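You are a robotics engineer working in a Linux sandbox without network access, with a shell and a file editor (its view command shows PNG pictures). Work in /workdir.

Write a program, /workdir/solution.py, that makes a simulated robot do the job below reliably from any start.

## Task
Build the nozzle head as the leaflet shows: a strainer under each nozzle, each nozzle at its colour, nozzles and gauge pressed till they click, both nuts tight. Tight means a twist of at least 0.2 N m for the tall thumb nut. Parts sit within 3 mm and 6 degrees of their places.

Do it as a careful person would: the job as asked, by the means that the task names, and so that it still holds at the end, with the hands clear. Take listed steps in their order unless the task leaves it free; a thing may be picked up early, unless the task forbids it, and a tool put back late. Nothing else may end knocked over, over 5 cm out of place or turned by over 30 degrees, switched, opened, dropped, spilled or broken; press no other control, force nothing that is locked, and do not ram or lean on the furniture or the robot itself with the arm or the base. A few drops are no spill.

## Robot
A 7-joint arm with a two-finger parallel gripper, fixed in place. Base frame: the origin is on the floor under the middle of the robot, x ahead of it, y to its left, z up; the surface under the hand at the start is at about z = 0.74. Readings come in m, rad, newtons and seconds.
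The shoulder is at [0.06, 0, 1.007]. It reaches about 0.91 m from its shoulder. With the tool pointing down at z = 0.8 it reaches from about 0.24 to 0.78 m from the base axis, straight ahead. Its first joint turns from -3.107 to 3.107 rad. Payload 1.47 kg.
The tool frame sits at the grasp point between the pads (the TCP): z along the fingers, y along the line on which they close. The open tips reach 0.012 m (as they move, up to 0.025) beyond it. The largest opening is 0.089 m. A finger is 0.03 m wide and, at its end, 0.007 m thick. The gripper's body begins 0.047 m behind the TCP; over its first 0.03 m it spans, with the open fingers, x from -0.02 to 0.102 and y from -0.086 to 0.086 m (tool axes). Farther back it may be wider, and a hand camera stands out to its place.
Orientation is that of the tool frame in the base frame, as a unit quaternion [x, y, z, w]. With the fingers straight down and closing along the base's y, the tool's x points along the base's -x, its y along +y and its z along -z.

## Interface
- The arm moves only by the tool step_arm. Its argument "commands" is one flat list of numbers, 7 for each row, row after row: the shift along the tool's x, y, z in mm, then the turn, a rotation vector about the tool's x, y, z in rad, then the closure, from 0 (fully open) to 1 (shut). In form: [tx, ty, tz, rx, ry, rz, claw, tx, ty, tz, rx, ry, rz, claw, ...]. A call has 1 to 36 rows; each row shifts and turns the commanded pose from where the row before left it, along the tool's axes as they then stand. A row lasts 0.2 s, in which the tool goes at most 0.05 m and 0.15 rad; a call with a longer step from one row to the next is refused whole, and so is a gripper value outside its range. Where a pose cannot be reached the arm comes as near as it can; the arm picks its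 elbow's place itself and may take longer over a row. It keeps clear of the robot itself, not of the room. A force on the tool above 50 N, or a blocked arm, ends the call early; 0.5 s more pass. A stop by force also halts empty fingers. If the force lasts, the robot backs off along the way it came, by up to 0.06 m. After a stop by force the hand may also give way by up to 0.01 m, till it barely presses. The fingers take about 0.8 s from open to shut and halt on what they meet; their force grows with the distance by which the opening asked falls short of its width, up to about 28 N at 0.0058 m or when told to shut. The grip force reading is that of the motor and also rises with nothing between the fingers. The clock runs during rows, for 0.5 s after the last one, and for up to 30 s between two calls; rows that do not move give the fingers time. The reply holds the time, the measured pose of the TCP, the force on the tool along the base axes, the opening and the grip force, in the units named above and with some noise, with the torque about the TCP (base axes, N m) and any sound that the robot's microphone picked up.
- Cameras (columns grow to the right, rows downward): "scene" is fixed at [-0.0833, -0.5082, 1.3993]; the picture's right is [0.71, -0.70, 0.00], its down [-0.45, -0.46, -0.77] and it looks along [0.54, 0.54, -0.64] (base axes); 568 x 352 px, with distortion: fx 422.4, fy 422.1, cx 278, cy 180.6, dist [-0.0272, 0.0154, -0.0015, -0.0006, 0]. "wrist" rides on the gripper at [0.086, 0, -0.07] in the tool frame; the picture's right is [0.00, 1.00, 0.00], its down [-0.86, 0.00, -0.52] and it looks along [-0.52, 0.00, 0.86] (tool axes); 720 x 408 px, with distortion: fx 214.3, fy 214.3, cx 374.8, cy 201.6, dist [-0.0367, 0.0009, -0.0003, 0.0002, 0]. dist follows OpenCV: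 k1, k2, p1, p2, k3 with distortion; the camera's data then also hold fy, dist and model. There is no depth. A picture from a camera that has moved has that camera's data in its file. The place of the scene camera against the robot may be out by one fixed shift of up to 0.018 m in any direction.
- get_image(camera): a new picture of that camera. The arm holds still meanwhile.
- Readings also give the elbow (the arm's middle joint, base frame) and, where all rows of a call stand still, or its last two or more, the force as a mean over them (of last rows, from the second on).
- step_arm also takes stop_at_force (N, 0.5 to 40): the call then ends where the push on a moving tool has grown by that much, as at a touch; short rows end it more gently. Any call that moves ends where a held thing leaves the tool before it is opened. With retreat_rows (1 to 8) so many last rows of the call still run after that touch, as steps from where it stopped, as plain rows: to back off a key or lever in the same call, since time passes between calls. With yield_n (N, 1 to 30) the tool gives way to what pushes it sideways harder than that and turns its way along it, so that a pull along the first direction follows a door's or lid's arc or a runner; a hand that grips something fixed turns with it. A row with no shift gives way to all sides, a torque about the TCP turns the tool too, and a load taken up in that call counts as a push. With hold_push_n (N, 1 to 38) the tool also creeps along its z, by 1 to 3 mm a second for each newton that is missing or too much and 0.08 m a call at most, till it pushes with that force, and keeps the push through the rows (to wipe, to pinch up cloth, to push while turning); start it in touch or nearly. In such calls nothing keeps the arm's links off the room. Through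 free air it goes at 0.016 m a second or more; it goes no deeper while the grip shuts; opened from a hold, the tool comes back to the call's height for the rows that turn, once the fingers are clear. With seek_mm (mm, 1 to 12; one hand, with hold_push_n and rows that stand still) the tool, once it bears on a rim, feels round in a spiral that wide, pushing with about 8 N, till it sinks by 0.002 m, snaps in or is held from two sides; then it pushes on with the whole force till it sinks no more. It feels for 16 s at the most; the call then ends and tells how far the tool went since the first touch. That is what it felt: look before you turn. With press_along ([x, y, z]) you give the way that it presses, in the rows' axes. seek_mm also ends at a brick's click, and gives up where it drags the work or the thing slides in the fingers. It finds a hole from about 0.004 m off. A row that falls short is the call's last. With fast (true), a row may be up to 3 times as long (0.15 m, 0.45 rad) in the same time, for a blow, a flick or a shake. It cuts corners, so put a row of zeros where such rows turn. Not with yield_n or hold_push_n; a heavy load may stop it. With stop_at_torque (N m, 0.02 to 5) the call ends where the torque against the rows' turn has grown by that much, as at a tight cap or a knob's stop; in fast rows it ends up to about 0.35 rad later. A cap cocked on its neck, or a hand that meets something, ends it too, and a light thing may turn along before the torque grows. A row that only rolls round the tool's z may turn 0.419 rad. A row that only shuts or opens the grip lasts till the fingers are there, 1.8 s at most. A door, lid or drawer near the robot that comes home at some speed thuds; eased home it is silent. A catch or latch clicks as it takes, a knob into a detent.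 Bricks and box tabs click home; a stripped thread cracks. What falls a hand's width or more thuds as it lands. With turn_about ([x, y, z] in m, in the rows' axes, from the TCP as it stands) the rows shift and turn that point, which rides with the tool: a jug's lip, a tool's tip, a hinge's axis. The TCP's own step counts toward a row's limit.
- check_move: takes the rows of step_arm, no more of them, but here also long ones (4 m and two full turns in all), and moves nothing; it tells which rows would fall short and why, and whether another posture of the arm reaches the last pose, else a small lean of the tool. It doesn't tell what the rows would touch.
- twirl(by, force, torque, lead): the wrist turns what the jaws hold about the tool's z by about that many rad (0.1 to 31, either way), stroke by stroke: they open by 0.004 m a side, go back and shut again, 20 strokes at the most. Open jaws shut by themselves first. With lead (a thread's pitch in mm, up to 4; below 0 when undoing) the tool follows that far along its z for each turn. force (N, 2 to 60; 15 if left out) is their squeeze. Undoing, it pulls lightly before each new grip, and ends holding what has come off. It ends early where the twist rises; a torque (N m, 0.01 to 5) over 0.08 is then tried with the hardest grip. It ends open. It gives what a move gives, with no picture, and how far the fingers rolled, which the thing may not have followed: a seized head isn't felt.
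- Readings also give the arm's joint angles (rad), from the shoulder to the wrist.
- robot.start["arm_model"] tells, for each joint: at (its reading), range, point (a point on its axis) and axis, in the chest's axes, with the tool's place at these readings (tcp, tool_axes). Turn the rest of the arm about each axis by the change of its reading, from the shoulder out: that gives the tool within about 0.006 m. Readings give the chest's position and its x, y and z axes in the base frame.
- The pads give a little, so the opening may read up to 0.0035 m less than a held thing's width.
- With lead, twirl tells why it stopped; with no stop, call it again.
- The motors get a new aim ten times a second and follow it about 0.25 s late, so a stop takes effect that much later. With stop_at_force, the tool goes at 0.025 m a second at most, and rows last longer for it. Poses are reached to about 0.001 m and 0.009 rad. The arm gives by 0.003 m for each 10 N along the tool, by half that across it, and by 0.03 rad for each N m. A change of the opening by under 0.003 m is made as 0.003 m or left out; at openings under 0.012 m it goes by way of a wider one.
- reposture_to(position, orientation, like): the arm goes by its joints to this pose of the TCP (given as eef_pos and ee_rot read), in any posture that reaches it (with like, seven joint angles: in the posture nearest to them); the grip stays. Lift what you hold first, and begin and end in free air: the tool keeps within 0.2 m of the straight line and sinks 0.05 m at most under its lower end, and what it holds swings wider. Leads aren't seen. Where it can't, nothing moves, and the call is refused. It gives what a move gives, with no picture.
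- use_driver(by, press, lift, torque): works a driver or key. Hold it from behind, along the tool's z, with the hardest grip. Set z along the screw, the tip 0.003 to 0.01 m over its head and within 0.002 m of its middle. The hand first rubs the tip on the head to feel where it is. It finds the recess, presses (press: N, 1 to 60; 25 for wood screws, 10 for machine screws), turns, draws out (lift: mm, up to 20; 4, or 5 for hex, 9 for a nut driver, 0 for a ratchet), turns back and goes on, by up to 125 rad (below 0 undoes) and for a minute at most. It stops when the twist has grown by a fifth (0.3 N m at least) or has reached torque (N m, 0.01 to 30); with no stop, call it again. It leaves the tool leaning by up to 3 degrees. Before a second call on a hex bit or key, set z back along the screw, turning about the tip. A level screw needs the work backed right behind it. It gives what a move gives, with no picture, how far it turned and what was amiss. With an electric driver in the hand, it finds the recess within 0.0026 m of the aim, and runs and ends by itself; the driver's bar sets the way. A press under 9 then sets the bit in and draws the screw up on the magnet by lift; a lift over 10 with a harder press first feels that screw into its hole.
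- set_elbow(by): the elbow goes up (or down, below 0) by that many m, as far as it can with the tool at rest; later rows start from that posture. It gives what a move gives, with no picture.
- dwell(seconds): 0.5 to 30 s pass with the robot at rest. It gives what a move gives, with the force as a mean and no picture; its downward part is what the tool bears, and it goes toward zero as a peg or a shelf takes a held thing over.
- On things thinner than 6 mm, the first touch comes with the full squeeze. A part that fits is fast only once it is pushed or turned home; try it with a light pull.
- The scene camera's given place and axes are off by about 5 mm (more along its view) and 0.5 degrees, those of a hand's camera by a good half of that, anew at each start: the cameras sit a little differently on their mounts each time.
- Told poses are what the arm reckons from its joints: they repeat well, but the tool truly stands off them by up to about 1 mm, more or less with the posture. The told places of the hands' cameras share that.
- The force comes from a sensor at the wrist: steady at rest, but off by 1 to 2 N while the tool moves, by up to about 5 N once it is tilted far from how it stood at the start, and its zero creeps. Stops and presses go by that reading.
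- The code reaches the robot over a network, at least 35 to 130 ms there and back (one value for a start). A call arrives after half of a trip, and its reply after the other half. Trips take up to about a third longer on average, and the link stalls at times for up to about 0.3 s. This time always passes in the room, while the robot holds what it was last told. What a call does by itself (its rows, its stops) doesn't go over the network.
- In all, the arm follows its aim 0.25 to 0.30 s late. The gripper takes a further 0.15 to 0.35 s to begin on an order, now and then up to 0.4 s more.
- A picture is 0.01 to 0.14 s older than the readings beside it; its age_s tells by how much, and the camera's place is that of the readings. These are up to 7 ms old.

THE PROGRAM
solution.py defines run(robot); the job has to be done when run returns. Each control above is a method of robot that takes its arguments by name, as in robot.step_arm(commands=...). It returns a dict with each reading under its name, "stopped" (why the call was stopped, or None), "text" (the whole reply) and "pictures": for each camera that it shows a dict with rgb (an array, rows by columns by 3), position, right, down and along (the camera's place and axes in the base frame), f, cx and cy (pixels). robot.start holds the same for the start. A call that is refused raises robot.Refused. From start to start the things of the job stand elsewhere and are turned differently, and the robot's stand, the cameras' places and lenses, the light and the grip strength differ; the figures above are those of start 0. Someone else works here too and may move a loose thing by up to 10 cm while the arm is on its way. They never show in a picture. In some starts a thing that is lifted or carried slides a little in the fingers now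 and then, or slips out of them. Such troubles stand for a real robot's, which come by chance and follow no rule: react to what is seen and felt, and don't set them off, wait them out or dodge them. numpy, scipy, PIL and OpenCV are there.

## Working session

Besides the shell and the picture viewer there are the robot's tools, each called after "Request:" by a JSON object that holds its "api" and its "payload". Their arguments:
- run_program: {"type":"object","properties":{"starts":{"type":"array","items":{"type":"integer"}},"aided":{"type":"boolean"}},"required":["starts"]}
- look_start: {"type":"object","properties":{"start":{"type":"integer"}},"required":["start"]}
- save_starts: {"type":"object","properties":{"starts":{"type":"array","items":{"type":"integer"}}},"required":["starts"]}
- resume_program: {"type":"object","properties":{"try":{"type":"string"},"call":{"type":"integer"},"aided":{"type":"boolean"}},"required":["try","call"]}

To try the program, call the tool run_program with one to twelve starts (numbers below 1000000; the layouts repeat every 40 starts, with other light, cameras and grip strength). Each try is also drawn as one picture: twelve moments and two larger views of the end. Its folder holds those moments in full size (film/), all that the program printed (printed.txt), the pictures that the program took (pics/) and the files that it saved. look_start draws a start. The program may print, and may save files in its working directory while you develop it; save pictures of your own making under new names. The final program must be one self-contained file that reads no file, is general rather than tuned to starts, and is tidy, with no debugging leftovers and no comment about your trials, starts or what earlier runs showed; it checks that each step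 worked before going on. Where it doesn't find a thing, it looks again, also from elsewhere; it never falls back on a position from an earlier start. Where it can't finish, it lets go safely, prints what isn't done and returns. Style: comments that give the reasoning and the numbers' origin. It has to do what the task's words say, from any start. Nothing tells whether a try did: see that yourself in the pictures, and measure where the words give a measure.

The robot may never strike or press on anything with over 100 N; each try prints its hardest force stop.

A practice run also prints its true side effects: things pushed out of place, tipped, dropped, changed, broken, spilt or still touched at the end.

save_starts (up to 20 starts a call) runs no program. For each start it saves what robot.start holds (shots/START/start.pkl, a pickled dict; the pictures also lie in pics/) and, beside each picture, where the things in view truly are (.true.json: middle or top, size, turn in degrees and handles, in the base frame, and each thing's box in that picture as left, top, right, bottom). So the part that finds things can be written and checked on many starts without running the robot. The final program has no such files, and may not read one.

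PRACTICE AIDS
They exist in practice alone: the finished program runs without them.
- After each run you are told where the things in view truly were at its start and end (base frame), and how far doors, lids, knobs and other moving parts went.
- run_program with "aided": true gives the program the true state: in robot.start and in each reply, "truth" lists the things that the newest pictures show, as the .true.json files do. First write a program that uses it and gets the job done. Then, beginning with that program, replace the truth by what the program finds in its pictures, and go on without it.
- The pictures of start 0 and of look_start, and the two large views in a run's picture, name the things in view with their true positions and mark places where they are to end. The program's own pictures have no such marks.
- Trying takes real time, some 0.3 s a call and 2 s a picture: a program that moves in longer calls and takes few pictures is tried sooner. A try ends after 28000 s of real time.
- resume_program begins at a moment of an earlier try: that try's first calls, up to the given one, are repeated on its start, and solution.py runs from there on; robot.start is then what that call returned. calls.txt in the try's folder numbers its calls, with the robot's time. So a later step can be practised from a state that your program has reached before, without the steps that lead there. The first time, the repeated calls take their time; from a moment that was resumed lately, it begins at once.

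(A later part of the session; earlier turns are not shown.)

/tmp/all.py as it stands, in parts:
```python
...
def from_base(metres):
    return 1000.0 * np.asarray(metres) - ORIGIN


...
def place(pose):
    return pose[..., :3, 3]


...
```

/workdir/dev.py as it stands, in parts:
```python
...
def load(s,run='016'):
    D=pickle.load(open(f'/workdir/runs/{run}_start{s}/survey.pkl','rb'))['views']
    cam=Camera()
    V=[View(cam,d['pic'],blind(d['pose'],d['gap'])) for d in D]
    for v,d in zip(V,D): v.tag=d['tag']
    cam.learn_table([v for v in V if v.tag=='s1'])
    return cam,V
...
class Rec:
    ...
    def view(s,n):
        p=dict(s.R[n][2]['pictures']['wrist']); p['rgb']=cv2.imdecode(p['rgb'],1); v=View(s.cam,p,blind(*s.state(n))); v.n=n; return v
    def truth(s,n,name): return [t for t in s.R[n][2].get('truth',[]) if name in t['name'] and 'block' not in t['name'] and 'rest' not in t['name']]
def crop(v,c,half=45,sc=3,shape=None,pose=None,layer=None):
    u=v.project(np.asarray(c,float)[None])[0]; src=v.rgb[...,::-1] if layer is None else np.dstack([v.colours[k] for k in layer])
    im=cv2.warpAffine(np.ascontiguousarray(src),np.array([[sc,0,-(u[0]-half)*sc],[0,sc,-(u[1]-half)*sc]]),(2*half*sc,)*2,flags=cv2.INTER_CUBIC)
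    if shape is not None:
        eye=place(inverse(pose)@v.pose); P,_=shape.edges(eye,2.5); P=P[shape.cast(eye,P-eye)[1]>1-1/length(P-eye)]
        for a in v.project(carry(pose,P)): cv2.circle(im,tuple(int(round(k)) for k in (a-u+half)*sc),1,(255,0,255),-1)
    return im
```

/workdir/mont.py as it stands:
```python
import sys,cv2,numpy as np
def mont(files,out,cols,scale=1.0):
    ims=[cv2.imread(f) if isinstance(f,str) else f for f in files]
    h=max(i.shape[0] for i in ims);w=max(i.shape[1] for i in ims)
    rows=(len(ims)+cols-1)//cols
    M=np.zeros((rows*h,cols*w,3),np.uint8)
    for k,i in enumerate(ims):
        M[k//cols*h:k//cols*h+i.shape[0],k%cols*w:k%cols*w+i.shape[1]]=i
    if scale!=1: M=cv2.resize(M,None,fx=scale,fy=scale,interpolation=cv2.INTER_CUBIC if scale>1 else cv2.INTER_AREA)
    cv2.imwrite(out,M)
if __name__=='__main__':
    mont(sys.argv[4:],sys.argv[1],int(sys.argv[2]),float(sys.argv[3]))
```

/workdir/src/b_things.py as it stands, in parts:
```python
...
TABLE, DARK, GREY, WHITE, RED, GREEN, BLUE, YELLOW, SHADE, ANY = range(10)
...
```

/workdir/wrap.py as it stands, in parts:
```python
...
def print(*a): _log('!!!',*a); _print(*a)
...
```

```bash
cd /workdir
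cat > lg.sh <<'E'
#!/bin/bash
# lg.sh run_start 'regex to start at' nlines [occurrence]
f=$(ls -d /workdir/runs/$1*/ | head -1)log.txt
awk -v p="$2" -v n="${3:-30}" -v o="${4:-1}" '$0~p{c++} c>=o&&k<n{print;k++}' $f | sed -e "s/stopped in row //; s/the force on the tool changed by as much as was asked//; s/; the commanded pose now lies on the row's line, as far along as the tool got//; s/step_arm {'stop_at_force': \([0-9]*\)}/stop\1/; s/  */ /g" | cut -c1-${W:-175}
E
chmod +x lg.sh; for s in 26 35 39; do echo "--- $s"; ./lg.sh 022_start$s '===== gauge' 34; done; echo; ./lg.sh 022_start27 '===== gauge' 9
```

```text
--- 26
[398 1000s] ===== gauge 146.0
[402 1006s] recognise gauge 0.53 at [ 210. -216. 20.] tilt 0 err [ -5. -20.5 6. ] ttilt 56
[402 1006s] plan_fitting 0.8 (0, 0)
[405 1010s] follow gauge 0.79 moved [-0.2 -1.2 0. ] at [ 210. -218. 20.] tilt 0 err [ -5.2 -21.8 6. ] ttilt 56
[412 1021s] follow bar 0.73 moved [-0. -0.8 0. ] at [347. 159. 36.] tilt 0 err [0.5 0.4 0.5] ttilt 0 dyaw 0.3
[414 1026s] stop3 | row 6: [] z 104.4 gap 39.4 F [ 0. 0. -0.] 
[414 1026s] touch above 14.9
[415 1037s] step_arm {'hold_push_n': 6, 'seek_mm': 4} | row 3: it sank and bears again, or is held from two sides [] z 97.0 gap 39.4 F [-0. 1. -0.] 
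[416 1044s] step_arm {'hold_push_n': 6, 'seek_mm': 4} | row 3: it sank and bears again, or is held from two sides [] z 86.0 gap 39.4 F [ 1. 0. -0.] 
[416 1044s] after seek above -3.5
[416 1044s] let go
[422 1057s] step_arm {'hold_push_n': 26} | None [] z 84.9 gap 0.0 F [-10. -4. 24.] 
[423 1058s] !!! Trying again: the gauge does not click.
[423 1058s] recover
[425 1061s] ===== gauge 146.0
[429 1065s] recognise gauge 0.23 at [452. 217. 20.] tilt 90 err [ 31.8 -77.6 0. ] ttilt 180 dyaw -36.3
[429 1065s] sightings gauge [(0.81, 420, 296, 20), (0.4, 164, 643, 20), (0.39, 688, -363, 20), (0.34, 680, -336, 20), (0.29, 169, 432, 20), (0.22, 666, -308, 20)]
[433 1076s] recognise gauge 0.79 at [420. 296. 20.] tilt 180 err [0.2 1. 0. ] ttilt 180
[433 1076s] plan_fitting inf None
[433 1076s] plan_staging 10.2 (-58, 32)
[438 1084s] follow gauge 0.81 moved [ 0.2 -0.2 0. ] at [420. 296. 20.] tilt 180 err [0.5 0.8 0. ] ttilt 180
[447 1102s] stop3 | row 6: [] z 33.6 gap 40.1 F [0. 0. 0.] 
[447 1102s] let go
[449 1105s] ===== gauge 146.0
[453 1109s] recognise gauge 0.48 at [320. 310. 20.] tilt 90 err [1.8 0.9 0. ] ttilt 90 dyaw -88.3
[453 1109s] plan_fitting 5.1 (32, -58)
[453 1109s] plan_staging 7.7 (0, 0)
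[456 1116s] follow gauge 0.20 moved [-5.3 -0.8 0. ] at [315. 309. 20.] tilt 90 err [-3.5 0.2 0. ] ttilt 90 dyaw -89.6
[456 1116s] !!! Trying again: the gauge is no longer where it was.
[456 1116s] recover
[458 1119s] ===== gauge 146.0
[462 1123s] recognise gauge 0.44 at [319. 310. 20.] tilt 90 err [0.5 0.7 0. ] ttilt 90 dyaw -92.9
[462 1123s] plan_fitting 5.4 (32, -58)
[462 1123s] plan_staging 7.8 (0, 0)
--- 35
[407 1038s] ===== gauge 146.0
[411 1043s] recognise gauge 0.84 at [ 205. -168. 20.] tilt 0 err [0. 0. 0.] ttilt 0
[411 1043s] plan_fitting 1.5 (20, 20)
[414 1047s] follow gauge 0.51 moved [-0.2 1. 0. ] at [ 205. -167. 20.] tilt 0 err [-0.2 1. 0. ] ttilt 0
[421 1057s] follow bar 0.44 moved [ 0.2 -0.1 0. ] at [308. 44. 36.] tilt 0 err [0.5 0.3 0.5] ttilt 0 dyaw -0.3
[423 1062s] stop3 | row 7: [] z 101.9 gap 39.6 F [ 0. -0. -0.] 
[423 1062s] touch above 12.8
[424 1066s] step_arm {'hold_push_n': 6, 'seek_mm': 4} | row 3: it sank and bears again, or is held from two sides [] z 90.8 gap 39.6 F [ 0. -0. 1.] 
[424 1066s] after seek above 1.7
[424 1066s] let go
[429 1076s] stop4 | row 17: [] z 111.7 gap 0.0 F [0. 0. 1.] 
[430 1080s] step_arm {'hold_push_n': 26} | None [] z 109.9 gap 0.0 F [-5. -2. 26.] 
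[431 1081s] !!! Trying again: the gauge does not click.
[431 1081s] recover
[433 1083s] ===== gauge 146.0
[437 1087s] recognise gauge 0.27 at [185. 39. 20.] tilt 90 err [ 5.6 -9.7 -47. ] ttilt 0 dyaw 22.0
[437 1087s] sightings gauge [(0.48, 167, 723, 20), (0.36, 158, 613, 16), (0.36, 153, 644, 20), (0.35, 163, 701, 20), (0.32, 123, 246, 28), (0.3, 134, 14, 20), (0.28, 144, -188
[443 1100s] recognise gauge 0.16 at [169. 737. 20.] tilt 90 err [ -9.8 687.5 -47. ] ttilt 0 dyaw 128.8
[449 1109s] recognise gauge 0.01 at [155. 604. 20.] tilt 90 err [-23.8 554.7 -47. ] ttilt 0 dyaw -148.2
[456 1122s] recognise gauge 0.10 at [140. 646. 16.] tilt 56 err [-39.2 596.7 -51. ] ttilt 0 dyaw 62.6
[494 1162s] sightings gauge [(0.52, 630, -53, 16), (0.31, 791, -155, 16), (0.29, 594, -54, 20), (0.28, 740, -264, 28), (0.23, 772, -157, 20), (0.21, 811, 337, 16)]
[504 1187s] recognise gauge 0.42 at [637. -44. 28.] tilt 0 err [457.8 -93.2 -39. ] ttilt 0
[504 1187s] plan_fitting 2.6 (32, 32)
[505 1190s] !!! Trying again: no clear way leads there.
[505 1190s] recover
[507 1192s] ===== gauge 146.0
[512 1197s] recognise gauge 0.52 at [650. -46. 16.] tilt 56 err [471. -95.5 -51. ] ttilt 0 dyaw -57.0
[512 1197s] plan_fitting 6.7 (-35, 21)
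[512 1197s] plan_staging 13.8 (26, 26)
[516 1204s] follow gauge 0.35 moved [4.5 5.2 0. ] at [654. -41. 16.] tilt 56 err [475.5 -90.2 -51. ] ttilt 0 dyaw -54.9
[516 1204s] !!! Trying again: the gauge is no longer where it was.
[516 1204s] recover
[518 1207s] ===== gauge 146.0
[520 1209s] !!! Trying again: no clear way leads there.
--- 39
[386 965s] ===== gauge 146.0
[391 971s] recognise gauge 0.60 at [ 262. -358. 20.] tilt 0 err [-18.5 -9.2 6. ] ttilt 56
[391 971s] plan_fitting 0.8 (0, 0)
[394 975s] follow gauge 0.77 moved [-1. -2. 0.] at [ 260. -360. 20.] tilt 0 err [-19.5 -11.2 6. ] ttilt 56
[400 984s] follow bar 0.26 moved [ 0.3 -0.3 0. ] at [383. 32. 36.] tilt 0 err [ 0.3 -1. 0.5] ttilt 0 dyaw 0.1
[407 993s] recognise bar 0.72 at [383. 32. 36.] tilt 0 err [ 0.4 -1. 0.5] ttilt 0 dyaw 0.2
[411 1001s] stop3 | row 7: [] z 104.7 gap 42.0 F [ 0. -1. 0.] 
[411 1001s] touch above 15.2
[412 1013s] step_arm {'hold_push_n': 6, 'seek_mm': 4} | row 3: it sank and bears again, or is held from two sides [] z 97.2 gap 41.2 F [ 1. -0. 1.] 
[413 1030s] step_arm {'hold_push_n': 6, 'seek_mm': 4} | None [] z 96.7 gap 40.5 F [-8. -6. 9.] 
[413 1030s] after seek above 7.2
[413 1030s] let go
[419 1046s] step_arm {'hold_push_n': 26} | None [] z 105.2 gap 0.0 F [ 4. -7. 26.] 
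[420 1047s] !!! Trying again: the gauge does not click.
[420 1047s] recover
[422 1049s] ===== gauge 146.0
[426 1053s] recognise gauge 0.16 at [340. -82. 20.] tilt 90 err [-16.6 -10. -42. ] ttilt 13 dyaw 138.4
[426 1053s] sightings gauge [(0.41, 149, 176, 20), (0.39, 813, -284, 20), (0.39, 794, -277, 20), (0.38, 784, -378, 20), (0.32, 760, -366, 20), (0.3, 658, -519, 20), (0.29, 830
[431 1065s] recognise gauge 0.00 at [154. 172. 20.] tilt 90 err [-203. 244.2 -42. ] ttilt 13 dyaw 57.2
[436 1074s] reposture_to {} | the force on the tool passed its limit at 50 N (the readings are from after the stop) [] z 101.9 gap 30.0 F [-1. 2. 2.] 
[436 1074s] !!! Trying again: a move was cut short.
[436 1074s] recover
[438 1078s] ===== gauge 146.0
[439 1079s] !!! Trying again: a move was cut short.
[439 1079s] recover
[441 1082s] ===== gauge 146.0
[442 1084s] reposture_to {} | the force on the tool passed its limit at 50 N (the readings are from after the stop) [] z 100.2 gap 51.1 F [-2. 2. 2.] 
[442 1084s] !!! Trying again: a move was cut short.
[442 1084s] recover
[444 1086s] ===== gauge 146.0
[445 1087s] reposture_to {} | the force on the tool passed its limit at 50 N (the readings are from after the stop) [] z 99.1 gap 60.8 F [-1. 2. 1.] 
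[445 1087s] !!! Trying again: a move was cut short.
[445 1087s] recover
[447 1090s] ===== gauge 146.0

[395 1059s] ===== gauge 146.0
[401 1067s] recognise gauge 0.46 at [384. 196. 20.] tilt 90 err [ 0.8 -0.5 0. ] ttilt 90 dyaw -90.4
[401 1067s] plan_fitting 2.7 (32, -58)
[404 1071s] follow gauge 0.15 moved [-0.8 -4. 0. ] at [383. 192. 20.] tilt 90 err [ 0. -4.5 0. ] ttilt 90 dyaw -92.4
[404 1071s] !!! Trying again: the gauge is no longer where it was.
[404 1071s] recover
[406 1074s] ===== gauge 146.0
[410 1078s] recognise gauge 0.46 at [383. 196. 20.] tilt 90 err [ 0.3 -0. 0. ] ttilt 90 dyaw -91.2
[410 1078s] plan_fitting 2.9 (32, -58)
```

```bash
cd /workdir && cat > t29.py <<'E'
from dev import *
rows=[]
for run,ns in (('022_start26',[400,402,405,451,453,456]),('022_start39',[389,391,394]),('022_start27',[398,401,404])):
    r=Rec(run)
    for n in ns:
        n=min(r.pics,key=lambda k:abs(k-n)); v=r.view(n); t=r.truth(n,'gauge')[0]; c=from_base(t['centre']); print(n,t['centre'],t['size'],t['yaw'],t['tilt'],place(v.pose).round())
        rows.append(np.vstack([crop(v,c,50,3),crop(v,c,50,3,layer=(WHITE,YELLOW,DARK))]))
cv2.imwrite('v/a.png',np.vstack([np.hstack(rows[:6]),np.hstack(rows[6:])]))
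E
python t29.py
```

```text
400 [0.275, -0.196, 0.754] [0.04, 0.04, 0.04] 161.0 56 [ 297. -290.  158.]
402 [0.275, -0.196, 0.754] [0.04, 0.04, 0.04] 161.0 56 [ 123. -290.  157.]
405 [0.275, -0.196, 0.754] [0.04, 0.04, 0.04] 161.0 56 [ 186. -302.  168.]
451 [0.378, 0.309, 0.76] [0.04, 0.04, 0.04] 60.0 90 [378. 408. 160.]
453 [0.378, 0.309, 0.76] [0.04, 0.04, 0.04] 60.0 90 [406. 237. 160.]
456 [0.378, 0.309, 0.76] [0.04, 0.04, 0.04] 60.0 90 [454. 299. 100.]
388 [0.34, -0.349, 0.754] [0.04, 0.04, 0.04] 41.0 56 [ 174. -286.  152.]
391 [0.34, -0.349, 0.754] [0.04, 0.04, 0.04] 41.0 56 [ 204. -453.  153.]
394 [0.34, -0.349, 0.754] [0.04, 0.04, 0.04] 41.0 56 [ 199. -420.  161.]
399 [0.443, 0.196, 0.76] [0.04, 0.04, 0.04] -155.0 90 [484. 238. 152.]
401 [0.443, 0.196, 0.76] [0.04, 0.04, 0.04] -155.0 90 [327. 294. 153.]
404 [0.443, 0.196, 0.76] [0.04, 0.04, 0.04] -155.0 90 [331. 312. 100.]
```

View /workdir/v/a.png

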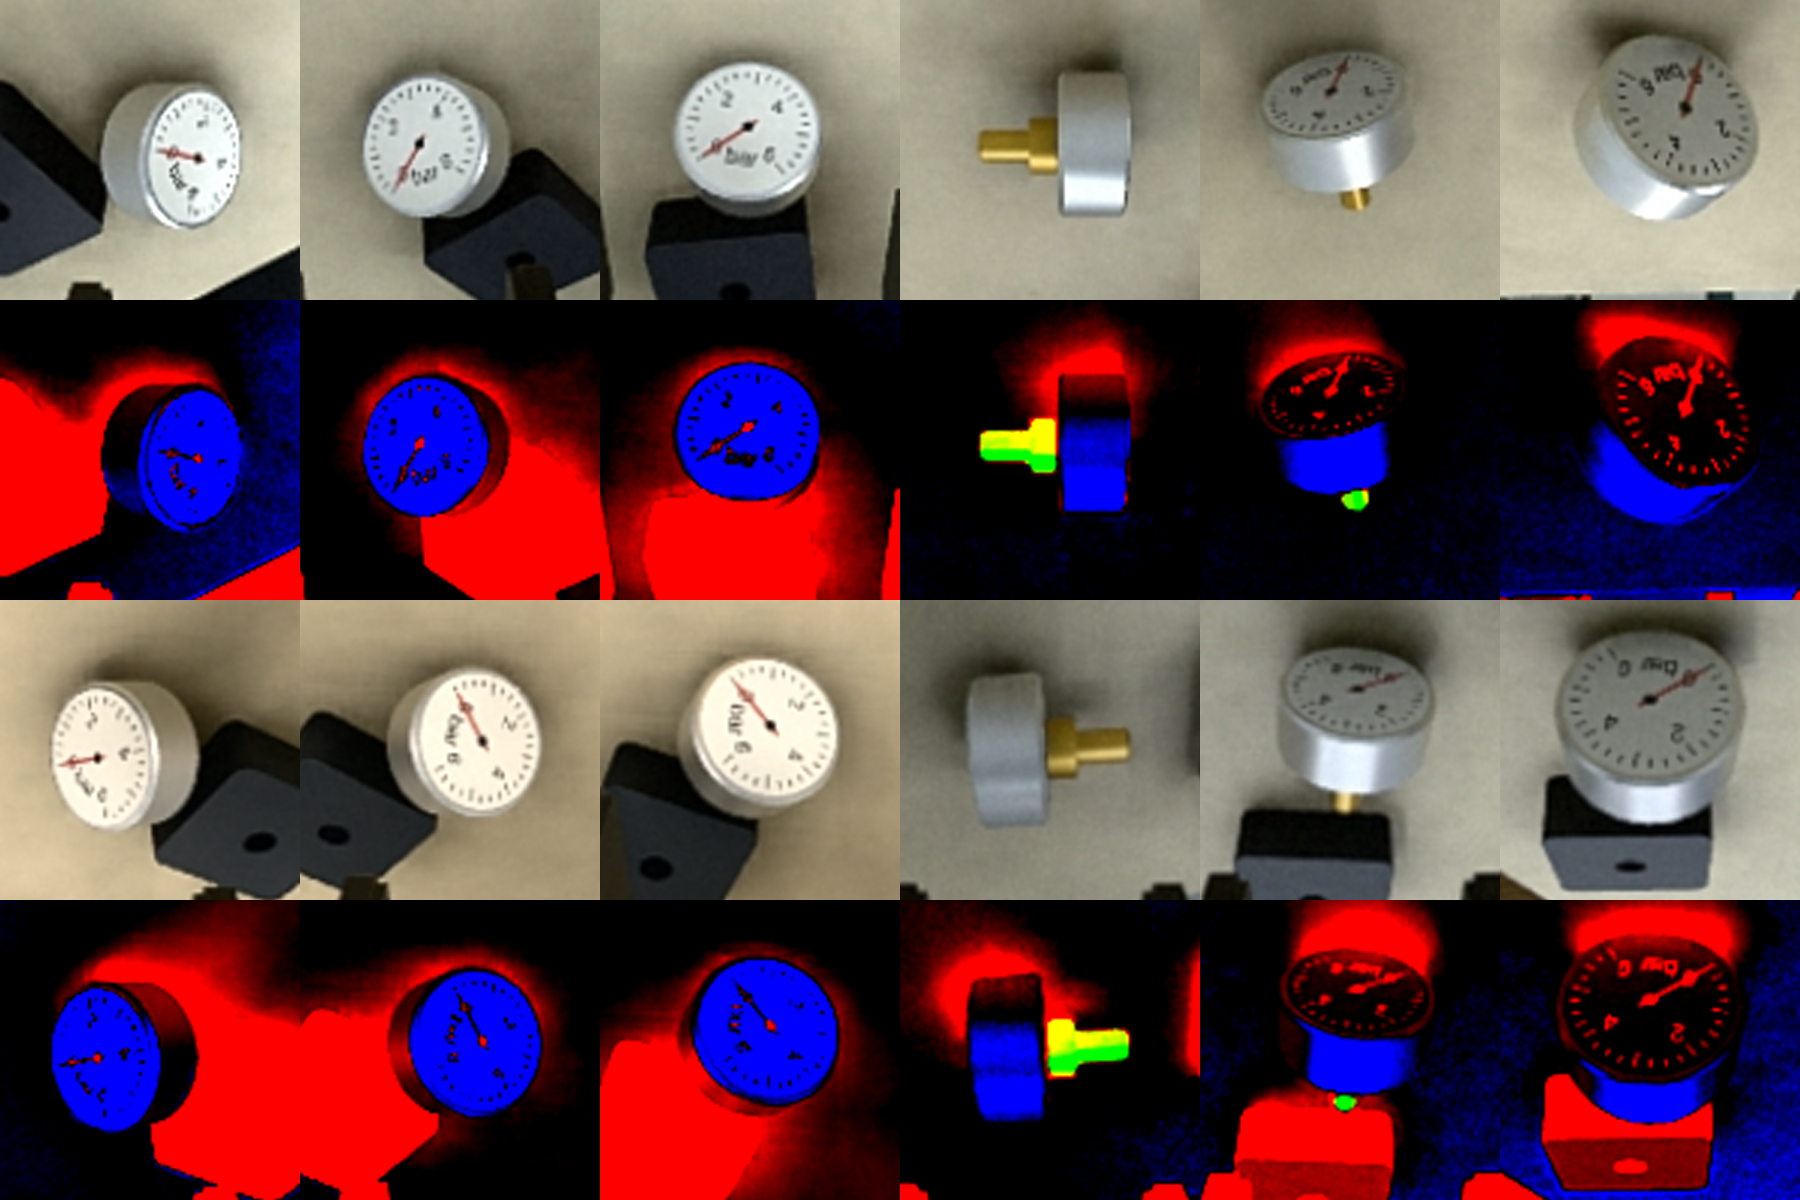

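```bash
cd /workdir && echo "--- 3"; ./lg.sh 022_start3 '===== blue' 32; echo "--- 33"; ./lg.sh 022_start33 '===== strainer 54' 18; echo '--- 39'; grep -B7 -A7 slipped runs/022_start39/log.txt | cut -c1-150 | sed "s/  */ /g"; echo '--- 35';  grep -B5 -A6 slipped runs/022_start35/log.txt | cut -c1-150| sed "s/  */ /g"; echo '--- 26';  grep -B4 -A6 'cut short' runs/022_start26/log.txt | cut -c1-150| sed "s/  */ /g"
```

```text
--- 3
[217 357s] ===== blue nozzle 18.0
[221 363s] recognise blue nozzle 0.69 at [390. 381. 11.] tilt 97 err [-1. 0.3 0.1] ttilt 98 dyaw -0.0
[221 363s] plan_fitting inf None
[221 363s] plan_staging 3.9 (20, -58)
[224 369s] follow blue nozzle 0.61 moved [ 0. -0.8 0. ] at [390. 381. 11.] tilt 97 err [-1. -0.5 0.1] ttilt 98 dyaw -0.6
[228 375s] !!! Trying again: the blue nozzle has slipped.
[228 375s] recover
[230 378s] ===== blue nozzle 18.0
[234 382s] recognise blue nozzle 0.00 at [376. 367. 21.] tilt 0 err [-61.2 -73.9 9.5] ttilt 99
[234 382s] sightings blue nozzle [(0.69, 436, 441, 11), (0.37, 590, -447, 11), (0.36, 560, -384, 11), (0.36, 464, -395, 11), (0.32, 586, -425, 11)]
[238 388s] recognise blue nozzle 0.65 at [437. 441. 11.] tilt 97 err [-0. -0.3 0.1] ttilt 99 dyaw -93.7
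[238 388s] plan_fitting inf None
[238 388s] plan_staging 14.9 (-58, 31)
[243 399s] follow blue nozzle 0.71 moved [-0.5 -0.8 0. ] at [436. 440. 11.] tilt 97 err [-0.5 -1. 0.1] ttilt 99 dyaw -94.8
[245 402s] stop5 | row 9: [] z 41.0 gap 50.0 F [0. 0. 1.] 
[245 402s] !!! Trying again: something is in the way to the blue nozzle.
[245 402s] recover
[247 405s] ===== blue nozzle 18.0
[253 412s] recognise blue nozzle 0.72 at [437. 441. 11.] tilt 97 err [ 0.2 -0.3 0.1] ttilt 99 dyaw -95.8
[253 412s] plan_fitting inf None
[253 412s] plan_staging 15.0 (-58, 31)
[258 420s] follow blue nozzle 0.72 moved [-0.3 -0.3 0. ] at [437. 440. 11.] tilt 97 err [-0. -0.5 0.1] ttilt 99 dyaw -94.2
[260 424s] stop5 | row 9: [] z 40.8 gap 50.0 F [0. 0. 0.] 
[260 424s] !!! Trying again: something is in the way to the blue nozzle.
[260 424s] recover
[262 426s] ===== blue nozzle 18.0
[268 433s] recognise blue nozzle 0.71 at [437. 441. 11.] tilt 97 err [-0.3 -0.3 0.1] ttilt 99 dyaw -95.8
[268 433s] plan_fitting inf None
[268 433s] plan_staging 15.0 (-58, 31)
[273 443s] follow blue nozzle 0.71 moved [ 0.5 -0.2 0. ] at [437. 440. 11.] tilt 97 err [ 0.2 -0.5 0.1] ttilt 99 dyaw -94.8
[275 446s] stop5 | row 10: [] z 40.9 gap 50.0 F [-0. -0. 1.] 
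[275 446s] !!! Trying again: something is in the way to the blue nozzle.
--- 33
[129 215s] ===== strainer 54.0
[136 226s] recognise strainer 0.27 at [ 807. -389. 6.] tilt 90 err [ 351.2 -466. -41.2] ttilt 0 dyaw 151.0
[136 226s] sightings strainer [(0.35, 792, -170, 21), (0.26, 787, -117, 6), (0.24, 796, -181, 6), (0.18, 708, -162, 21)]
[140 235s] recognise strainer 0.06 at [ 788. -172. 13.] tilt 0 err [ 332.2 -248.8 -34. ] ttilt 0
[144 239s] recognise strainer 0.30 at [ 774. -113. 6.] tilt 90 err [ 318.5 -189.8 -41.2] ttilt 0 dyaw 68.2
[148 244s] recognise strainer 0.08 at [ 797. -191. 6.] tilt 90 err [ 341. -267.8 -41.2] ttilt 0 dyaw -155.3
[184 281s] sightings strainer [(0.32, 656, -132, 6), (0.24, 647, -74, 6), (0.23, 815, -104, 6), (0.19, 629, 48, 6), (0.19, 799, -367, 6)]
[189 304s] recognise strainer 0.30 at [ 658. -124. 6.] tilt 90 err [ 202. -201.2 -41.2] ttilt 0 dyaw -93.2
[194 309s] recognise strainer 0.22 at [647. -81. 6.] tilt 90 err [ 190.8 -158.5 -41.2] ttilt 0 dyaw -21.6
[200 317s] recognise strainer 0.24 at [ 809. -108. 6.] tilt 90 err [ 353.5 -185. -41.2] ttilt 0 dyaw -111.6
[234 350s] sightings strainer [(0.38, 652, -123, 6), (0.32, 646, -75, 6), (0.3, 629, 53, 6), (0.3, 623, 96, 6), (0.27, 643, -54, 6), (0.22, 787, -374, 13), (0.2, 821, -103, 6)
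[241 375s] recognise strainer 0.33 at [ 656. -132. 6.] tilt 90 err [ 199.8 -209. -41.2] ttilt 0 dyaw -153.7
[246 380s] recognise strainer 0.21 at [646. -76. 6.] tilt 90 err [ 190. -152.7 -41.2] ttilt 0 dyaw -20.4
[254 393s] recognise strainer 0.23 at [633. 59. 6.] tilt 90 err [176.8 -18. -41.2] ttilt 0 dyaw 88.4
[254 393s] !!! Giving up: the strainer is nowhere to be seen.
[254 393s] recover
[257 398s] !!! Not fitted: strainer, red nozzle, green nozzle, blue nozzle, yellow nozzle, keeper plate, thumb nut, thumb nut, gauge.
--- 39
[124 225s] follow strainer 0.66 moved [-0.2 0.8 0. ] at [373. -3. 47.] tilt 0 err [ 1.1 -0.1 0. ] ttilt 0
[124 225s] ===== red nozzle -18.0
[129 232s] recognise red nozzle 0.66 at [234. 433. 11.] tilt 97 err [0.5 0.5 0.1] ttilt 98 dyaw -1.4
[129 232s] plan_fitting inf None
[129 232s] plan_staging 3.7 (-58, 31)
[134 242s] follow red nozzle 0.70 moved [0. 0. 0.] at [234. 434. 11.] tilt 97 err [0.5 0.5 0.1] ttilt 98 dyaw -0.4
[138 249s] step_arm {} | row 4: the held thing left the tool [] z 80.1 gap 0.0 F [ 2. -4. -1.] 
[138 249s] !!! Trying again: the red nozzle has slipped.
[138 249s] recover
[140 252s] ===== red nozzle -18.0
[146 259s] recognise red nozzle 0.00 at [237. 432. 11.] tilt 97 err [-93.5 14.6 0.1] ttilt 98 dyaw -81.0
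[146 259s] sightings red nozzle [(0.69, 332, 418, 11), (0.32, 440, 153, 11)]
[150 264s] recognise red nozzle 0.77 at [332. 417. 11.] tilt 97 err [ 1.2 -0.2 0.1] ttilt 98 dyaw -163.7
[150 264s] plan_fitting inf None
[150 264s] plan_staging 3.9 (-58, 31)
--
[254 448s] follow blue nozzle 0.65 moved [0.2 0.8 0. ] at [383. 32. 63.] tilt 0 err [ 1.4 -0.5 -0.2] ttilt 0
[254 448s] ===== yellow nozzle 54.0
[259 455s] recognise yellow nozzle 0.70 at [187. 317. 11.] tilt 97 err [1.3 0.5 0.1] ttilt 98 dyaw -0.9
[259 455s] plan_fitting inf None
[259 455s] plan_staging 3.9 (-58, 31)
[263 464s] follow yellow nozzle 0.72 moved [0.2 0.5 0. ] at [187. 318. 11.] tilt 97 err [1.5 1. 0.1] ttilt 98 dyaw 0.1
[267 471s] step_arm {} | row 4: the held thing left the tool [] z 79.2 gap 0.0 F [ 2. -4. -0.] 
[267 471s] !!! Trying again: the yellow nozzle has slipped.
[267 471s] recover
[269 474s] ===== yellow nozzle 54.0
[275 481s] recognise yellow nozzle 0.44 at [184. 319. 11.] tilt 97 err [-14.8 7.5 0.1] ttilt 98 dyaw -88.1
[275 481s] sightings yellow nozzle [(0.76, 200, 311, 11), (0.59, 440, -282, 11), (0.39, 404, -241, 11), (0.3, 452, 155, 11)]
[279 486s] recognise yellow nozzle 0.69 at [200. 311. 11.] tilt 97 err [1.3 0.5 0.1] ttilt 98 dyaw 69.6
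[279 486s] plan_fitting inf None
[279 486s] plan_staging 3.9 (20, -58)
--- 35
[373 825s] ===== thumb nut 94.0
[377 831s] recognise thumb nut 0.83 at [345. -44. 13.] tilt 0 err [0.2 0. 0. ] ttilt 0
[377 831s] plan_fitting 4.6 (0, 0)
[380 834s] follow thumb nut 0.77 moved [0.2 0.2 0. ] at [346. -44. 13.] tilt 0 err [0.5 0.2 0. ] ttilt 0
[384 842s] step_arm {} | row 4: the held thing left the tool [] z 91.5 gap 0.0 F [ 0. 0. -0.] 
[384 842s] !!! Trying again: the thumb nut has slipped.
[384 842s] recover
[386 844s] ===== thumb nut 94.0
[390 848s] recognise thumb nut 0.82 at [343. -45. 13.] tilt 0 err [-0.2 -0.1 0. ] ttilt 0
[390 848s] plan_fitting 4.6 (0, 0)
[393 852s] follow thumb nut 0.81 moved [-0.2 0. 0. ] at [343. -45. 13.] tilt 0 err [-0.5 -0.1 0. ] ttilt 0
[400 863s] follow bar 0.47 moved [ 0.1 -1.5 0. ] at [309. 43. 36.] tilt 0 err [-0.2 -0.7 0.5] ttilt 0 dyaw -0.2
--- 26
[225 404s] plan_fitting inf None
[225 404s] plan_staging 4.0 (-58, 31)
[231 417s] follow blue nozzle 0.72 moved [ 0. -0.2 0. ] at [284. 309. 11.] tilt 97 err [0.3 0. 0.1] ttilt 98 dyaw 1.1
[236 427s] reposture_to {} | the held thing left the tool [] z 79.5 gap 0.0 F [-0. -0. 2.] 
[236 427s] !!! Trying again: a move was cut short.
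[236 427s] recover
[238 430s] ===== blue nozzle 18.0
[242 434s] recognise blue nozzle 0.00 at [278. 304. 11.] tilt 97 err [55.6 35.8 -9.9] ttilt 0 dyaw -40.5
[242 434s] sightings blue nozzle [(0.53, 222, 268, 21), (0.38, 318, -325, 11), (0.38, 321, -375, 11), (0.37, 494, -327, 11), (0.36, 391, -324, 11), 
[246 440s] recognise blue nozzle 0.54 at [222. 270. 21.] tilt 0 err [ 0. 1.5 -0.5] ttilt 0
[246 440s] plan_fitting 1.8 (0, 0)
```

```bash
cd /workdir && W=210 ./lg.sh 022_start33 'sightings leaflet' 44 | grep -v -E "touch above|after seek|let go|follow bar|nozzle"; echo; for s in 7 20; do grep -E "sightings (strainer|leaflet)" runs/022_start$s/log.txt | cut -c1-200; grep -B4 -m1 'cannot be reached' runs/022_start$s/log.txt | cut -c1-150; done; echo; ./lg.sh 022_start5 '===== thumb' 44
```

```text
[ 20 17s] sightings leaflet [(0.57, 696, 86, 132), (0.29, 679, 196, 132)]
[ 20 17s] sightings bar [(0.55, 385, 85, 36), (0.17, 365, 86, 36)]
[ 32 43s] calib 0.82 [ 2.7 -2.8 -1.2]
[ 32 43s] labels ['green', 'red', 'blue', 'yellow']
[ 47 58s] sightings keeper plate [(0.61, 537, -91, 16), (0.25, 543, -55, 16)]
[ 47 58s] sightings thumb nut [(0.82, 362, 3, 13), (0.82, 284, -68, 13), (0.38, 229, 56, 13), (0.38, 229, 113, 13)]
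[ 47 58s] sightings gauge [(0.94, 266, -158, 20), (0.47, 841, -204, 16), (0.42, 794, -212, 28), (0.36, 796, -315, 20), (0.35, 749, -109, 20), (0.3, 606, -506, 20)]
[ 47 58s] sightings strainer [(0.68, 428, 152, 13), (0.55, 604, 340, 13), (0.47, 663, 387, 13), (0.35, 803, -389, 21), (0.23, 814, -104, 6), (0.23, 638, -12, 6), (0.21, 824, -252, 13)]
[ 47 58s] ===== strainer -54.0
[ 53 96s] recognise strainer 0.58 at [427. 152. 13.] tilt 0 err [-0.8 0.8 0. ] ttilt 0
[ 53 96s] plan_fitting 2.9 (0, 0)
[ 56 101s] follow strainer 0.60 moved [ 0. -0.2 0. ] at [427. 152. 13.] tilt 0 err [-0.8 0.5 0. ] ttilt 0
[ 64 114s] stop3 | row 11: [] z 74.3 gap 12.0 F [0. 0. 1.] 
[ 67 117s] follow strainer 0.59 moved [0. 0. 0.] at [455. 78. 47.] tilt 0 err [-1.2 0.8 0. ] ttilt 0
[ 67 117s] ===== strainer -18.0
[ 73 125s] recognise strainer 0.62 at [604. 339. 13.] tilt 0 err [-0.2 1.2 0. ] ttilt 0
[ 73 125s] plan_fitting 3.0 (0, 0)
[ 76 129s] follow strainer 0.61 moved [0.5 0.2 0. ] at [604. 340. 13.] tilt 0 err [0.2 1.5 0. ] ttilt 0
[ 80 136s] step_arm {} | row 4: the held thing left the tool [] z 89.5 gap 0.0 F [-0. -0. 0.] 
[ 80 136s] !!! Trying again: the strainer has slipped.
[ 80 136s] recover
[ 82 139s] ===== strainer -18.0
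[ 86 143s] recognise strainer 0.65 at [605. 340. 13.] tilt 0 err [-0.5 0.8 0. ] ttilt 0
[ 86 143s] plan_fitting 3.0 (0, 0)
[ 89 147s] follow strainer 0.65 moved [-0.5 -0.2 0. ] at [604. 340. 13.] tilt 0 err [-1. 0.6 0. ] ttilt 0
[100 166s] stop3 | row 7: [] z 86.7 gap 12.0 F [0. 0. 0.] 
[101 169s] step_arm {'hold_push_n': 6, 'seek_mm': 4} | row 3: it sank and bears again, or is held from two sides [] z 74.5 gap 12.0 F [ 0. -0. 1.] 
[104 173s] follow strainer 0.38 moved [0. 0. 0.] at [419. 79. 47.] tilt 0 err [0.3 1.2 0. ] ttilt 0
[104 173s] ===== strainer 18.0
[112 187s] recognise strainer 0.69 at [663. 386. 13.] tilt 0 err [-1.2 0.8 0. ] ttilt 0

[ 22    21s] sightings leaflet [(0.41, 663, 199, 132)]
[ 50    61s] sightings strainer [(0.63, 430, 300, 13), (0.62, 459, 304, 13), (0.41, 668, 452, 13), (0.4, 779, 0, 6), (0.34, 647, 498, 13), (0.32, 760, -14, 13), (0.25, 745, 23, 21)]
[137   227s] ===== strainer 54.0
[144   238s] recognise strainer 0.40 at [781.  -3.   6.] tilt 90 err [ 325.8 -189.   -41.2] ttilt 0 dyaw -141.8
[144   238s] plan_fitting inf None
[144   238s] plan_staging inf None
[144   238s] !!! Trying again: the strainer cannot be reached.
[ 22    23s] sightings leaflet [(0.78, 499, 479, 132)]
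[ 47    60s] sightings strainer [(0.55, 278, 642, 13), (0.52, 90, 762, 13), (0.51, 171, 595, 21), (0.39, 707, 404, 6), (0.27, 465, 615, 6), (0.26, 495, 621, 6), (0.18, 199, 596, 6)]
[124   228s] sightings strainer [(0.42, 717, 416, 6), (0.29, 521, 601, 21), (0.28, 487, 607, 21), (0.28, 478, 621, 13), (0.26, 700, 434, 6), (0.25, 706, 396, 6), (0.2, 504, 296, 6)]
[124   228s] sightings strainer [(0.42, 717, 416, 6), (0.29, 521, 601, 21), (0.28, 487, 607, 21), (0.28, 478, 621, 13), (0.26, 700, 434, 6), (0.25, 70
[128   241s] recognise strainer 0.43 at [718. 416.   6.] tilt 90 err [389.8  -3.7 -41.2] ttilt 0 dyaw -143.4
[128   241s] plan_fitting inf None
[128   241s] plan_staging inf None
[128   241s] !!! Trying again: the strainer cannot be reached.

[337 548s] ===== thumb nut -94.0
[341 554s] recognise thumb nut 0.85 at [ 350. -110. 13.] tilt 0 err [ 0. -0.8 0. ] ttilt 0
[341 554s] plan_fitting 1.8 (0, 0)
[344 557s] follow thumb nut 0.82 moved [0. 0. 0.] at [ 350. -110. 13.] tilt 0 err [ 0. -0.8 0. ] ttilt 0
[351 567s] follow bar 0.52 moved [-0.7 -0.6 0. ] at [379. 164. 36.] tilt 0 err [ 0.9 -1. 0.5] ttilt 0 dyaw -0.4
[353 572s] stop3 | row 11: [] z 105.7 gap 25.7 F [-0. -0. 0.] 
[353 572s] touch above 8.1
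[353 572s] after seek above 8.1
[354 639s] twirl {} | None [] z 102.3 gap 38.8 F [ 0. -0. -0.] 
[355 702s] twirl {} | None [] z 101.6 gap 38.8 F [-0. -0. 0.] 
[356 727s] twirl {} | the twist at the wrist rose to the torque asked for [] z 102.3 gap 38.8 F [-0. -0. -0.] 
[356 727s] !!! Trying again: the nut binds above its seat.
[356 727s] recover
[358 729s] ===== thumb nut -94.0
[362 734s] recognise thumb nut 0.30 at [502. 176. 13.] tilt 90 err [ 13.4 -0.4 -55.8] ttilt 0 dyaw 97.0
[362 734s] sightings thumb nut [(0.33, 187, 166, 13)]
[367 743s] recognise thumb nut 0.05 at [182. 164. 12.] tilt 73 err [-78. 136.5 -1. ] ttilt 0 dyaw 156.9
[406 781s] sightings thumb nut []
[439 818s] sightings thumb nut []
[439 818s] !!! Giving up: the thumb nut is nowhere to be seen.
[439 818s] recover
[442 829s] !!! Not fitted: thumb nut, thumb nut, gauge.
```

```bash
cd /workdir && for s in 1 2 4 26 27 35 39; do echo -n "$s: "; awk '/===== thumb/{printf " || "} /after seek/{a=$NF} /twirl/{match($0,/z [0-9.]+/); printf "(%s)%s%s ", a, substr($0,RSTART+2,RLENGTH-2), ($0~/rose/?"T":""); a=""}' runs/022_start$s/log.txt | sed 's/()//g'; echo; done; grep -B5 -A3 REFUSED runs/022_start5/log.txt | cut -c1-150; grep -B6 -A8 'missed the red' runs/022_start27/log.txt | cut -c1-170; grep -h "hold_push_n': \(2[68]\|32\)" runs/022*/log.txt | sed 's/.*|//' | awk '{print $2,$3,$5,$9,$10,$11,$12}' | sort | head -60 | tr '\n' ';'; python - <<'E'
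import pickle
R=pickle.load(open('/workdir/runs/022_start5/rec.pkl','rb'))
for r in R:
    if r[0]=='twirl': print(r[1], r[2]['text'][-330:].replace('\n',' | '))
E
```

```text
1:  || (8.0)102.5 98.7 98.6 98.2 97.8T  || (7.6)101.7 100.5 99.5T 
2:  || (8.0)102.2 99.0 98.5 98.7T  || (7.3)101.6 98.5 98.1T 
4:  || (7.1)102.6 99.7 99.5T  || (8.8)102.9 101.1 100.9 100.6T 
26:  ||  || (7.5)101.1 98.8 98.2T  || (8.0)102.5 100.0 99.7T 
27:  || (7.9)101.4 99.2 98.4 97.5T  || (8.9)102.2 99.1 100.9T 
35:  || (7.9)101.2 98.5 98.3T  ||  || (8.7)102.7 98.9 98.5T 
39:  || (8.1)102.0 99.6 99.3T  || (8.6)101.6 98.8 98.4T 
[134   225s] ===== red nozzle -18.0
[139   232s] recognise red nozzle 0.67 at [324. 587.  11.] tilt 97 err [ 1.2 -0.8  0.1] ttilt 98 dyaw -2.6
[139   232s] plan_fitting inf None
[139   232s] plan_staging 7.6 (20, -58)
[142   236s]   follow red nozzle 0.62 moved [-0.  -0.5  0. ] at [324. 587.  11.] tilt 97 err [ 1.2 -1.3  0.1] ttilt 98 dyaw 1.1
[146   244s] REFUSED reposture_to it found no way there; nothing moved
[146   244s] !!! Trying again: the arm refused a move (it found no way there; nothing moved).
[146   244s] recover
[151   254s]     step_arm {'stop_at_force': 3} | row 5:  [] z 37.5 gap 19.6 F [-0.  0.  1.] 
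[137   232s]   follow strainer 0.46 moved [ 0.  -0.2  0. ] at [402. 397.  47.] tilt 0 err [-0.7  0.   0. ] ttilt 0
[137   232s] ===== red nozzle -18.0
[142   238s] recognise red nozzle 0.69 at [134. 612.  11.] tilt 97 err [-0.3 -0.8  0.1] ttilt 98 dyaw -2.8
[142   238s] plan_fitting inf None
[142   238s] plan_staging 3.9 (20, -58)
[145   244s]   follow red nozzle 0.61 moved [-0.8 -1.2  0. ] at [133. 611.  11.] tilt 97 err [-1.  -2.   0.1] ttilt 98 dyaw 1.3
[148   250s] !!! Trying again: the fingers missed the red nozzle.
[148   250s] recover
[150   253s] ===== red nozzle -18.0
[154   256s] recognise red nozzle 0.68 at [132. 615.  11.] tilt 97 err [0.  0.5 0.1] ttilt 98 dyaw -72.3
[154   256s] plan_fitting inf None
[154   256s] plan_staging 4.0 (20, -58)
[158   264s]   follow red nozzle 0.62 moved [-1. -1.  0.] at [131. 614.  11.] tilt 97 err [-1.  -0.5  0.1] ttilt 98 dyaw -71.8
[166   280s]   let go
[168   283s] ===== red nozzle -18.0
8: the on its limit at 50;['heard: snap'] 110.1 [-10. -6. 27.] ;['heard: snap'] 110.4 [ -8. -11. 26.];['heard: snap'] 110.7 [-12. -5. 26.] ;['heard: snap'] 72.7 [ -8. -10. 28.];['heard: snap'] 72.7 [-12. -6. 27.] ;['heard: snap'] 72.7 [-9. -7. 26.] ;['heard: snap'] 72.7 [-9. -9. 27.] ;['heard: snap'] 72.8 [ -9. -10. 27.];['heard: snap'] 72.8 [-10. -1. 28.] ;['heard: snap'] 72.8 [-14. -6. 30.] ;['heard: snap'] 72.9 [ -8. -10. 27.];['heard: snap'] 72.9 [-10. -1. 26.] ;['heard: snap'] 72.9 [-10. -13. 28.] ;['heard: snap'] 72.9 [-14. -3. 29.] ;['heard: snap'] 73.0 [-10. -7. 28.] ;['heard: snap'] 73.0 [-12. -2. 28.] ;['heard: snap'] 73.0 [-13. -1. 28.] ;['heard: snap'] 73.1 [ -8. -14. 28.];['heard: snap'] 73.1 [ -9. -10. 29.];['heard: snap'] 73.1 [-11. -5. 27.] ;['heard: snap'] 73.1 [-13. -5. 28.] ;['heard: snap'] 73.1 [-14. -1. 28.] ;['heard: snap']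 73.1 [-4. -8. 26.] ;['heard: snap'] 73.2 [-11. -4. 26.] ;['heard: snap'] 73.2 [-13. -5. 28.] ;['heard: snap'] 73.3 [-10. -10. 28.] ;['heard: snap'] 73.3 [-10. -13. 28.] ;['heard: snap'] 73.3 [-10. -5. 27.] ;['heard: snap'] 73.3 [-13. -5. 28.] ;['heard: snap'] 73.4 [-12. -4. 26.] ;['heard: snap'] 73.4 [-12. -5. 28.] ;['heard: snap'] 73.4 [-13. -8. 28.] ;['heard: snap'] 73.6 [-12. -1. 27.] ;['heard: snap'] 73.6 [-12. -1. 27.] ;['heard: snap'] 73.7 [-12. -2. 28.] ;['heard: snap'] 73.7 [-8. -4. 28.] ;[] z gap -2. 26.]  ;[] z gap -4. 24.]  ;[] z gap 4. -7. 26.] ;{'by': 25, 'force': 15, 'torque': 0.3, 'lead': 1.25} ] | mean force: [0.01, -0.22, -0.34] | moment: [0.02, -0.01, 0.02] | finger_gap: 0.0388 | finger_force: 0.1 | joint angles: [1.143, 0.48, -0.88, 1.988, 0.487, 0.897, 3.056] | elbow: [0.1651, 0.134, 1.2509] | chest position: [-0.0002, -0.0, 1.0071] | chest axes: [[1.0, 0.0, 0.0], [0.0, 1.0, 0.0], [0.0, 0.0, 1.0]] | fingers rolled: 20.42 | strokes: 7
{'by': 25, 'force': 15, 'torque': 0.3, 'lead': 1.182777777777794} mean force: [-0.64, -0.58, 0.04] | moment: [0.06, -0.08, 0.02] | finger_gap: 0.0388 | finger_force: 0.1 | joint angles: [1.14, 0.478, -0.874, 1.991, 0.494, 0.89, 3.065] | elbow: [0.1661, 0.1329, 1.2519] | chest position: [-0.0002, -0.0, 1.0071] | chest axes: [[1.0, 0.0, 0.0], [0.0, 1.0, 0.0], [0.0, 0.0, 1.0]] | fingers rolled: 15.708 | strokes: 6
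{'by': 25, 'force': 15, 'torque': 0.3, 'lead': 1.0077777777777825}  | finger_gap: 0.0388 | finger_force: 0.0 | joint angles: [0.773, 0.351, -0.461, 2.014, 0.225, 0.819, 1.52] | elbow: [0.1801, 0.0839, 1.2662] | chest position: [-0.0002, -0.0, 1.0071] | chest axes: [[1.0, 0.0, 0.0], [0.0, 1.0, 0.0], [0.0, 0.0, 1.0]] | fingers rolled: 1.99 | strokes: 3 | stopped: the twist at the wrist rose to the torque asked for
```

```bash
cd /workdir && grep -B7 -A4 'limit at 50' runs/022_start27/log.txt | cut -c1-190| sed "s/  */ /g"; cat > t30.py <<'E'
from dev import *
import sys
def L(run): return [r for r in pickle.load(open(glob.glob(f'runs/{run}')[0]+'/rec.pkl','rb')) if not isinstance(r[2],str)]
for s in (1,2,4,5,26,27,35,39):
    R=L(f'022_start{s}')
    print(s,[ (round(R[n-1][2]['joint angles'][6],1),round(r[2]['joint angles'][6],1),round(r[2]['joint angles'][2],1),round(r[2]['fingers rolled'])) for n,r in enumerate(R) if r[0]=='twirl'])
for s in (20,35,2):
    R=L(f'022_start{s}'); last={}
    for n,r in enumerate(R):
        for t in r[2].get('truth',[]) if r[0] in('get_image','start') else []:
            if 'leaflet' in t['name'] or 'block' in t['name']:
                k=(t['centre'],t['yaw'])
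                if t['name'] in last and last[t['name']][0]!=k: print(s,t['name'],last[t['name']],'->',k,n)
                last[t['name']]=(k,n)
R=L('022_start27'); print([(n,round(R[n][2].get('finger_gap',0)*1000,1)) for n in range(145,150)])
E
python t30.py
```

```text
[257 417s] plan_fitting 1.8 (0, 0)
[260 420s] follow blue nozzle 0.59 moved [-0.8 -0.2 0. ] at [173. 399. 21.] tilt 0 err [-0.8 -0.8 -0.5] ttilt 0
[267 430s] follow bar 0.54 moved [ 0.6 -0. 0. ] at [385. 430. 36.] tilt 0 err [ 0.5 -0.4 0.5] ttilt 0 dyaw -1.0
[269 436s] step_arm {'stop_at_force': 3} | row 10: [] z 86.6 gap 19.9 F [-0. 0. 1.] 
[269 436s] touch above 12.7
[270 441s] step_arm {'hold_push_n': 6, 'seek_mm': 4} | row 3: it sank and bears again, or is held from two sides [] z 80.1 gap 19.9 F [-1. 0. 0.] 
[270 441s] after seek above 6.2
[271 443s] step_arm {'hold_push_n': 28} | row 8: the force on the tool passed its limit at 50 N (the readings are from after the stop) ['heard: snap'] z 74.0 gap 19.9 F [-1. 2. -7.] 
[271 443s] let go
[274 447s] follow bar 0.69 moved [0.4 0.4 0. ] at [386. 430. 36.] tilt 0 err [-0.1 -0. 0.5] ttilt 0 dyaw -0.1
[274 447s] follow blue nozzle 0.64 moved [0. 0.2 0. ] at [386. 429. 63.] tilt 0 err [-0.6 0.3 -0.2] ttilt 2
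[274 447s] ===== yellow nozzle 54.0
1 [(-0.2, 2.6, 0.6, 18), (2.6, 3.1, 1.3, 16), (3.1, 1.8, 0.8, 7), (1.8, 1.8, 0.7, 9), (1.8, 1.6, 0.7, 1), (-0.2, 3.1, -0.6, 19), (3.1, 3.1, -0.7, 16), (3.1, 0.2, 0.0, 4)]
2 [(-0.4, 3.0, 0.7, 19), (3.0, 3.0, 0.7, 16), (3.0, 1.7, 0.5, 4), (1.7, 1.5, 0.4, 1), (-0.3, 2.6, -0.1, 19), (2.6, 2.7, -0.1, 16), (2.7, 1.2, 0.1, 6)]
4 [(-1.3, 2.7, 0.3, 20), (2.7, 2.7, 0.3, 16), (2.7, 2.3, 0.3, 2), (-1.3, 2.7, 0.3, 20), (2.7, 2.7, 0.3, 16), (2.7, 2.7, 0.3, 10), (2.7, -0.7, 0.4, 11)]
5 [(-1.3, 3.1, -0.9, 20), (3.1, 3.1, -0.9, 16), (3.1, 1.5, -0.5, 2)]
26 [(-0.4, 3.0, 0.7, 19), (3.0, 3.0, 0.7, 16), (3.0, 2.5, 0.5, 3), (-0.3, 2.7, -0.0, 19), (2.7, 2.7, 0.0, 16), (2.7, -0.3, 0.2, 4)]
27 [(-1.3, 2.9, -0.3, 20), (2.9, 3.0, -0.3, 16), (3.0, 1.0, 0.1, 7), (1.0, 1.0, 0.1, 6), (-1.3, 3.1, -0.8, 20), (3.1, 3.1, -0.8, 16), (3.1, 0.4, -1.2, 7)]
35 [(-0.1, 2.6, -0.0, 18), (2.6, 2.7, -0.0, 16), (2.7, -0.6, 0.1, 4), (-1.3, 2.7, 0.3, 17), (2.7, 2.9, 0.6, 16), (2.9, 1.5, 0.1, 6)]
39 [(-1.3, 2.6, 0.0, 20), (2.6, 2.6, 0.0, 16), (2.6, -0.4, 0.2, 4), (-1.2, 2.8, 0.2, 20), (2.8, 2.8, 0.2, 16), (2.8, 2.5, 0.2, 3)]
20 leaflet (([0.576, 0.499, 0.873], -46.0), 164) -> ([0.575, 0.499, 0.873], -47.0) 168
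2 strainer block (([0.523, 0.352, 0.748], -83.0), 57) -> ([0.522, 0.351, 0.748], -83.0) 63
[(145, 0), (146, 49.6), (147, 49.6), (148, 25.6), (149, 35.5)]
```

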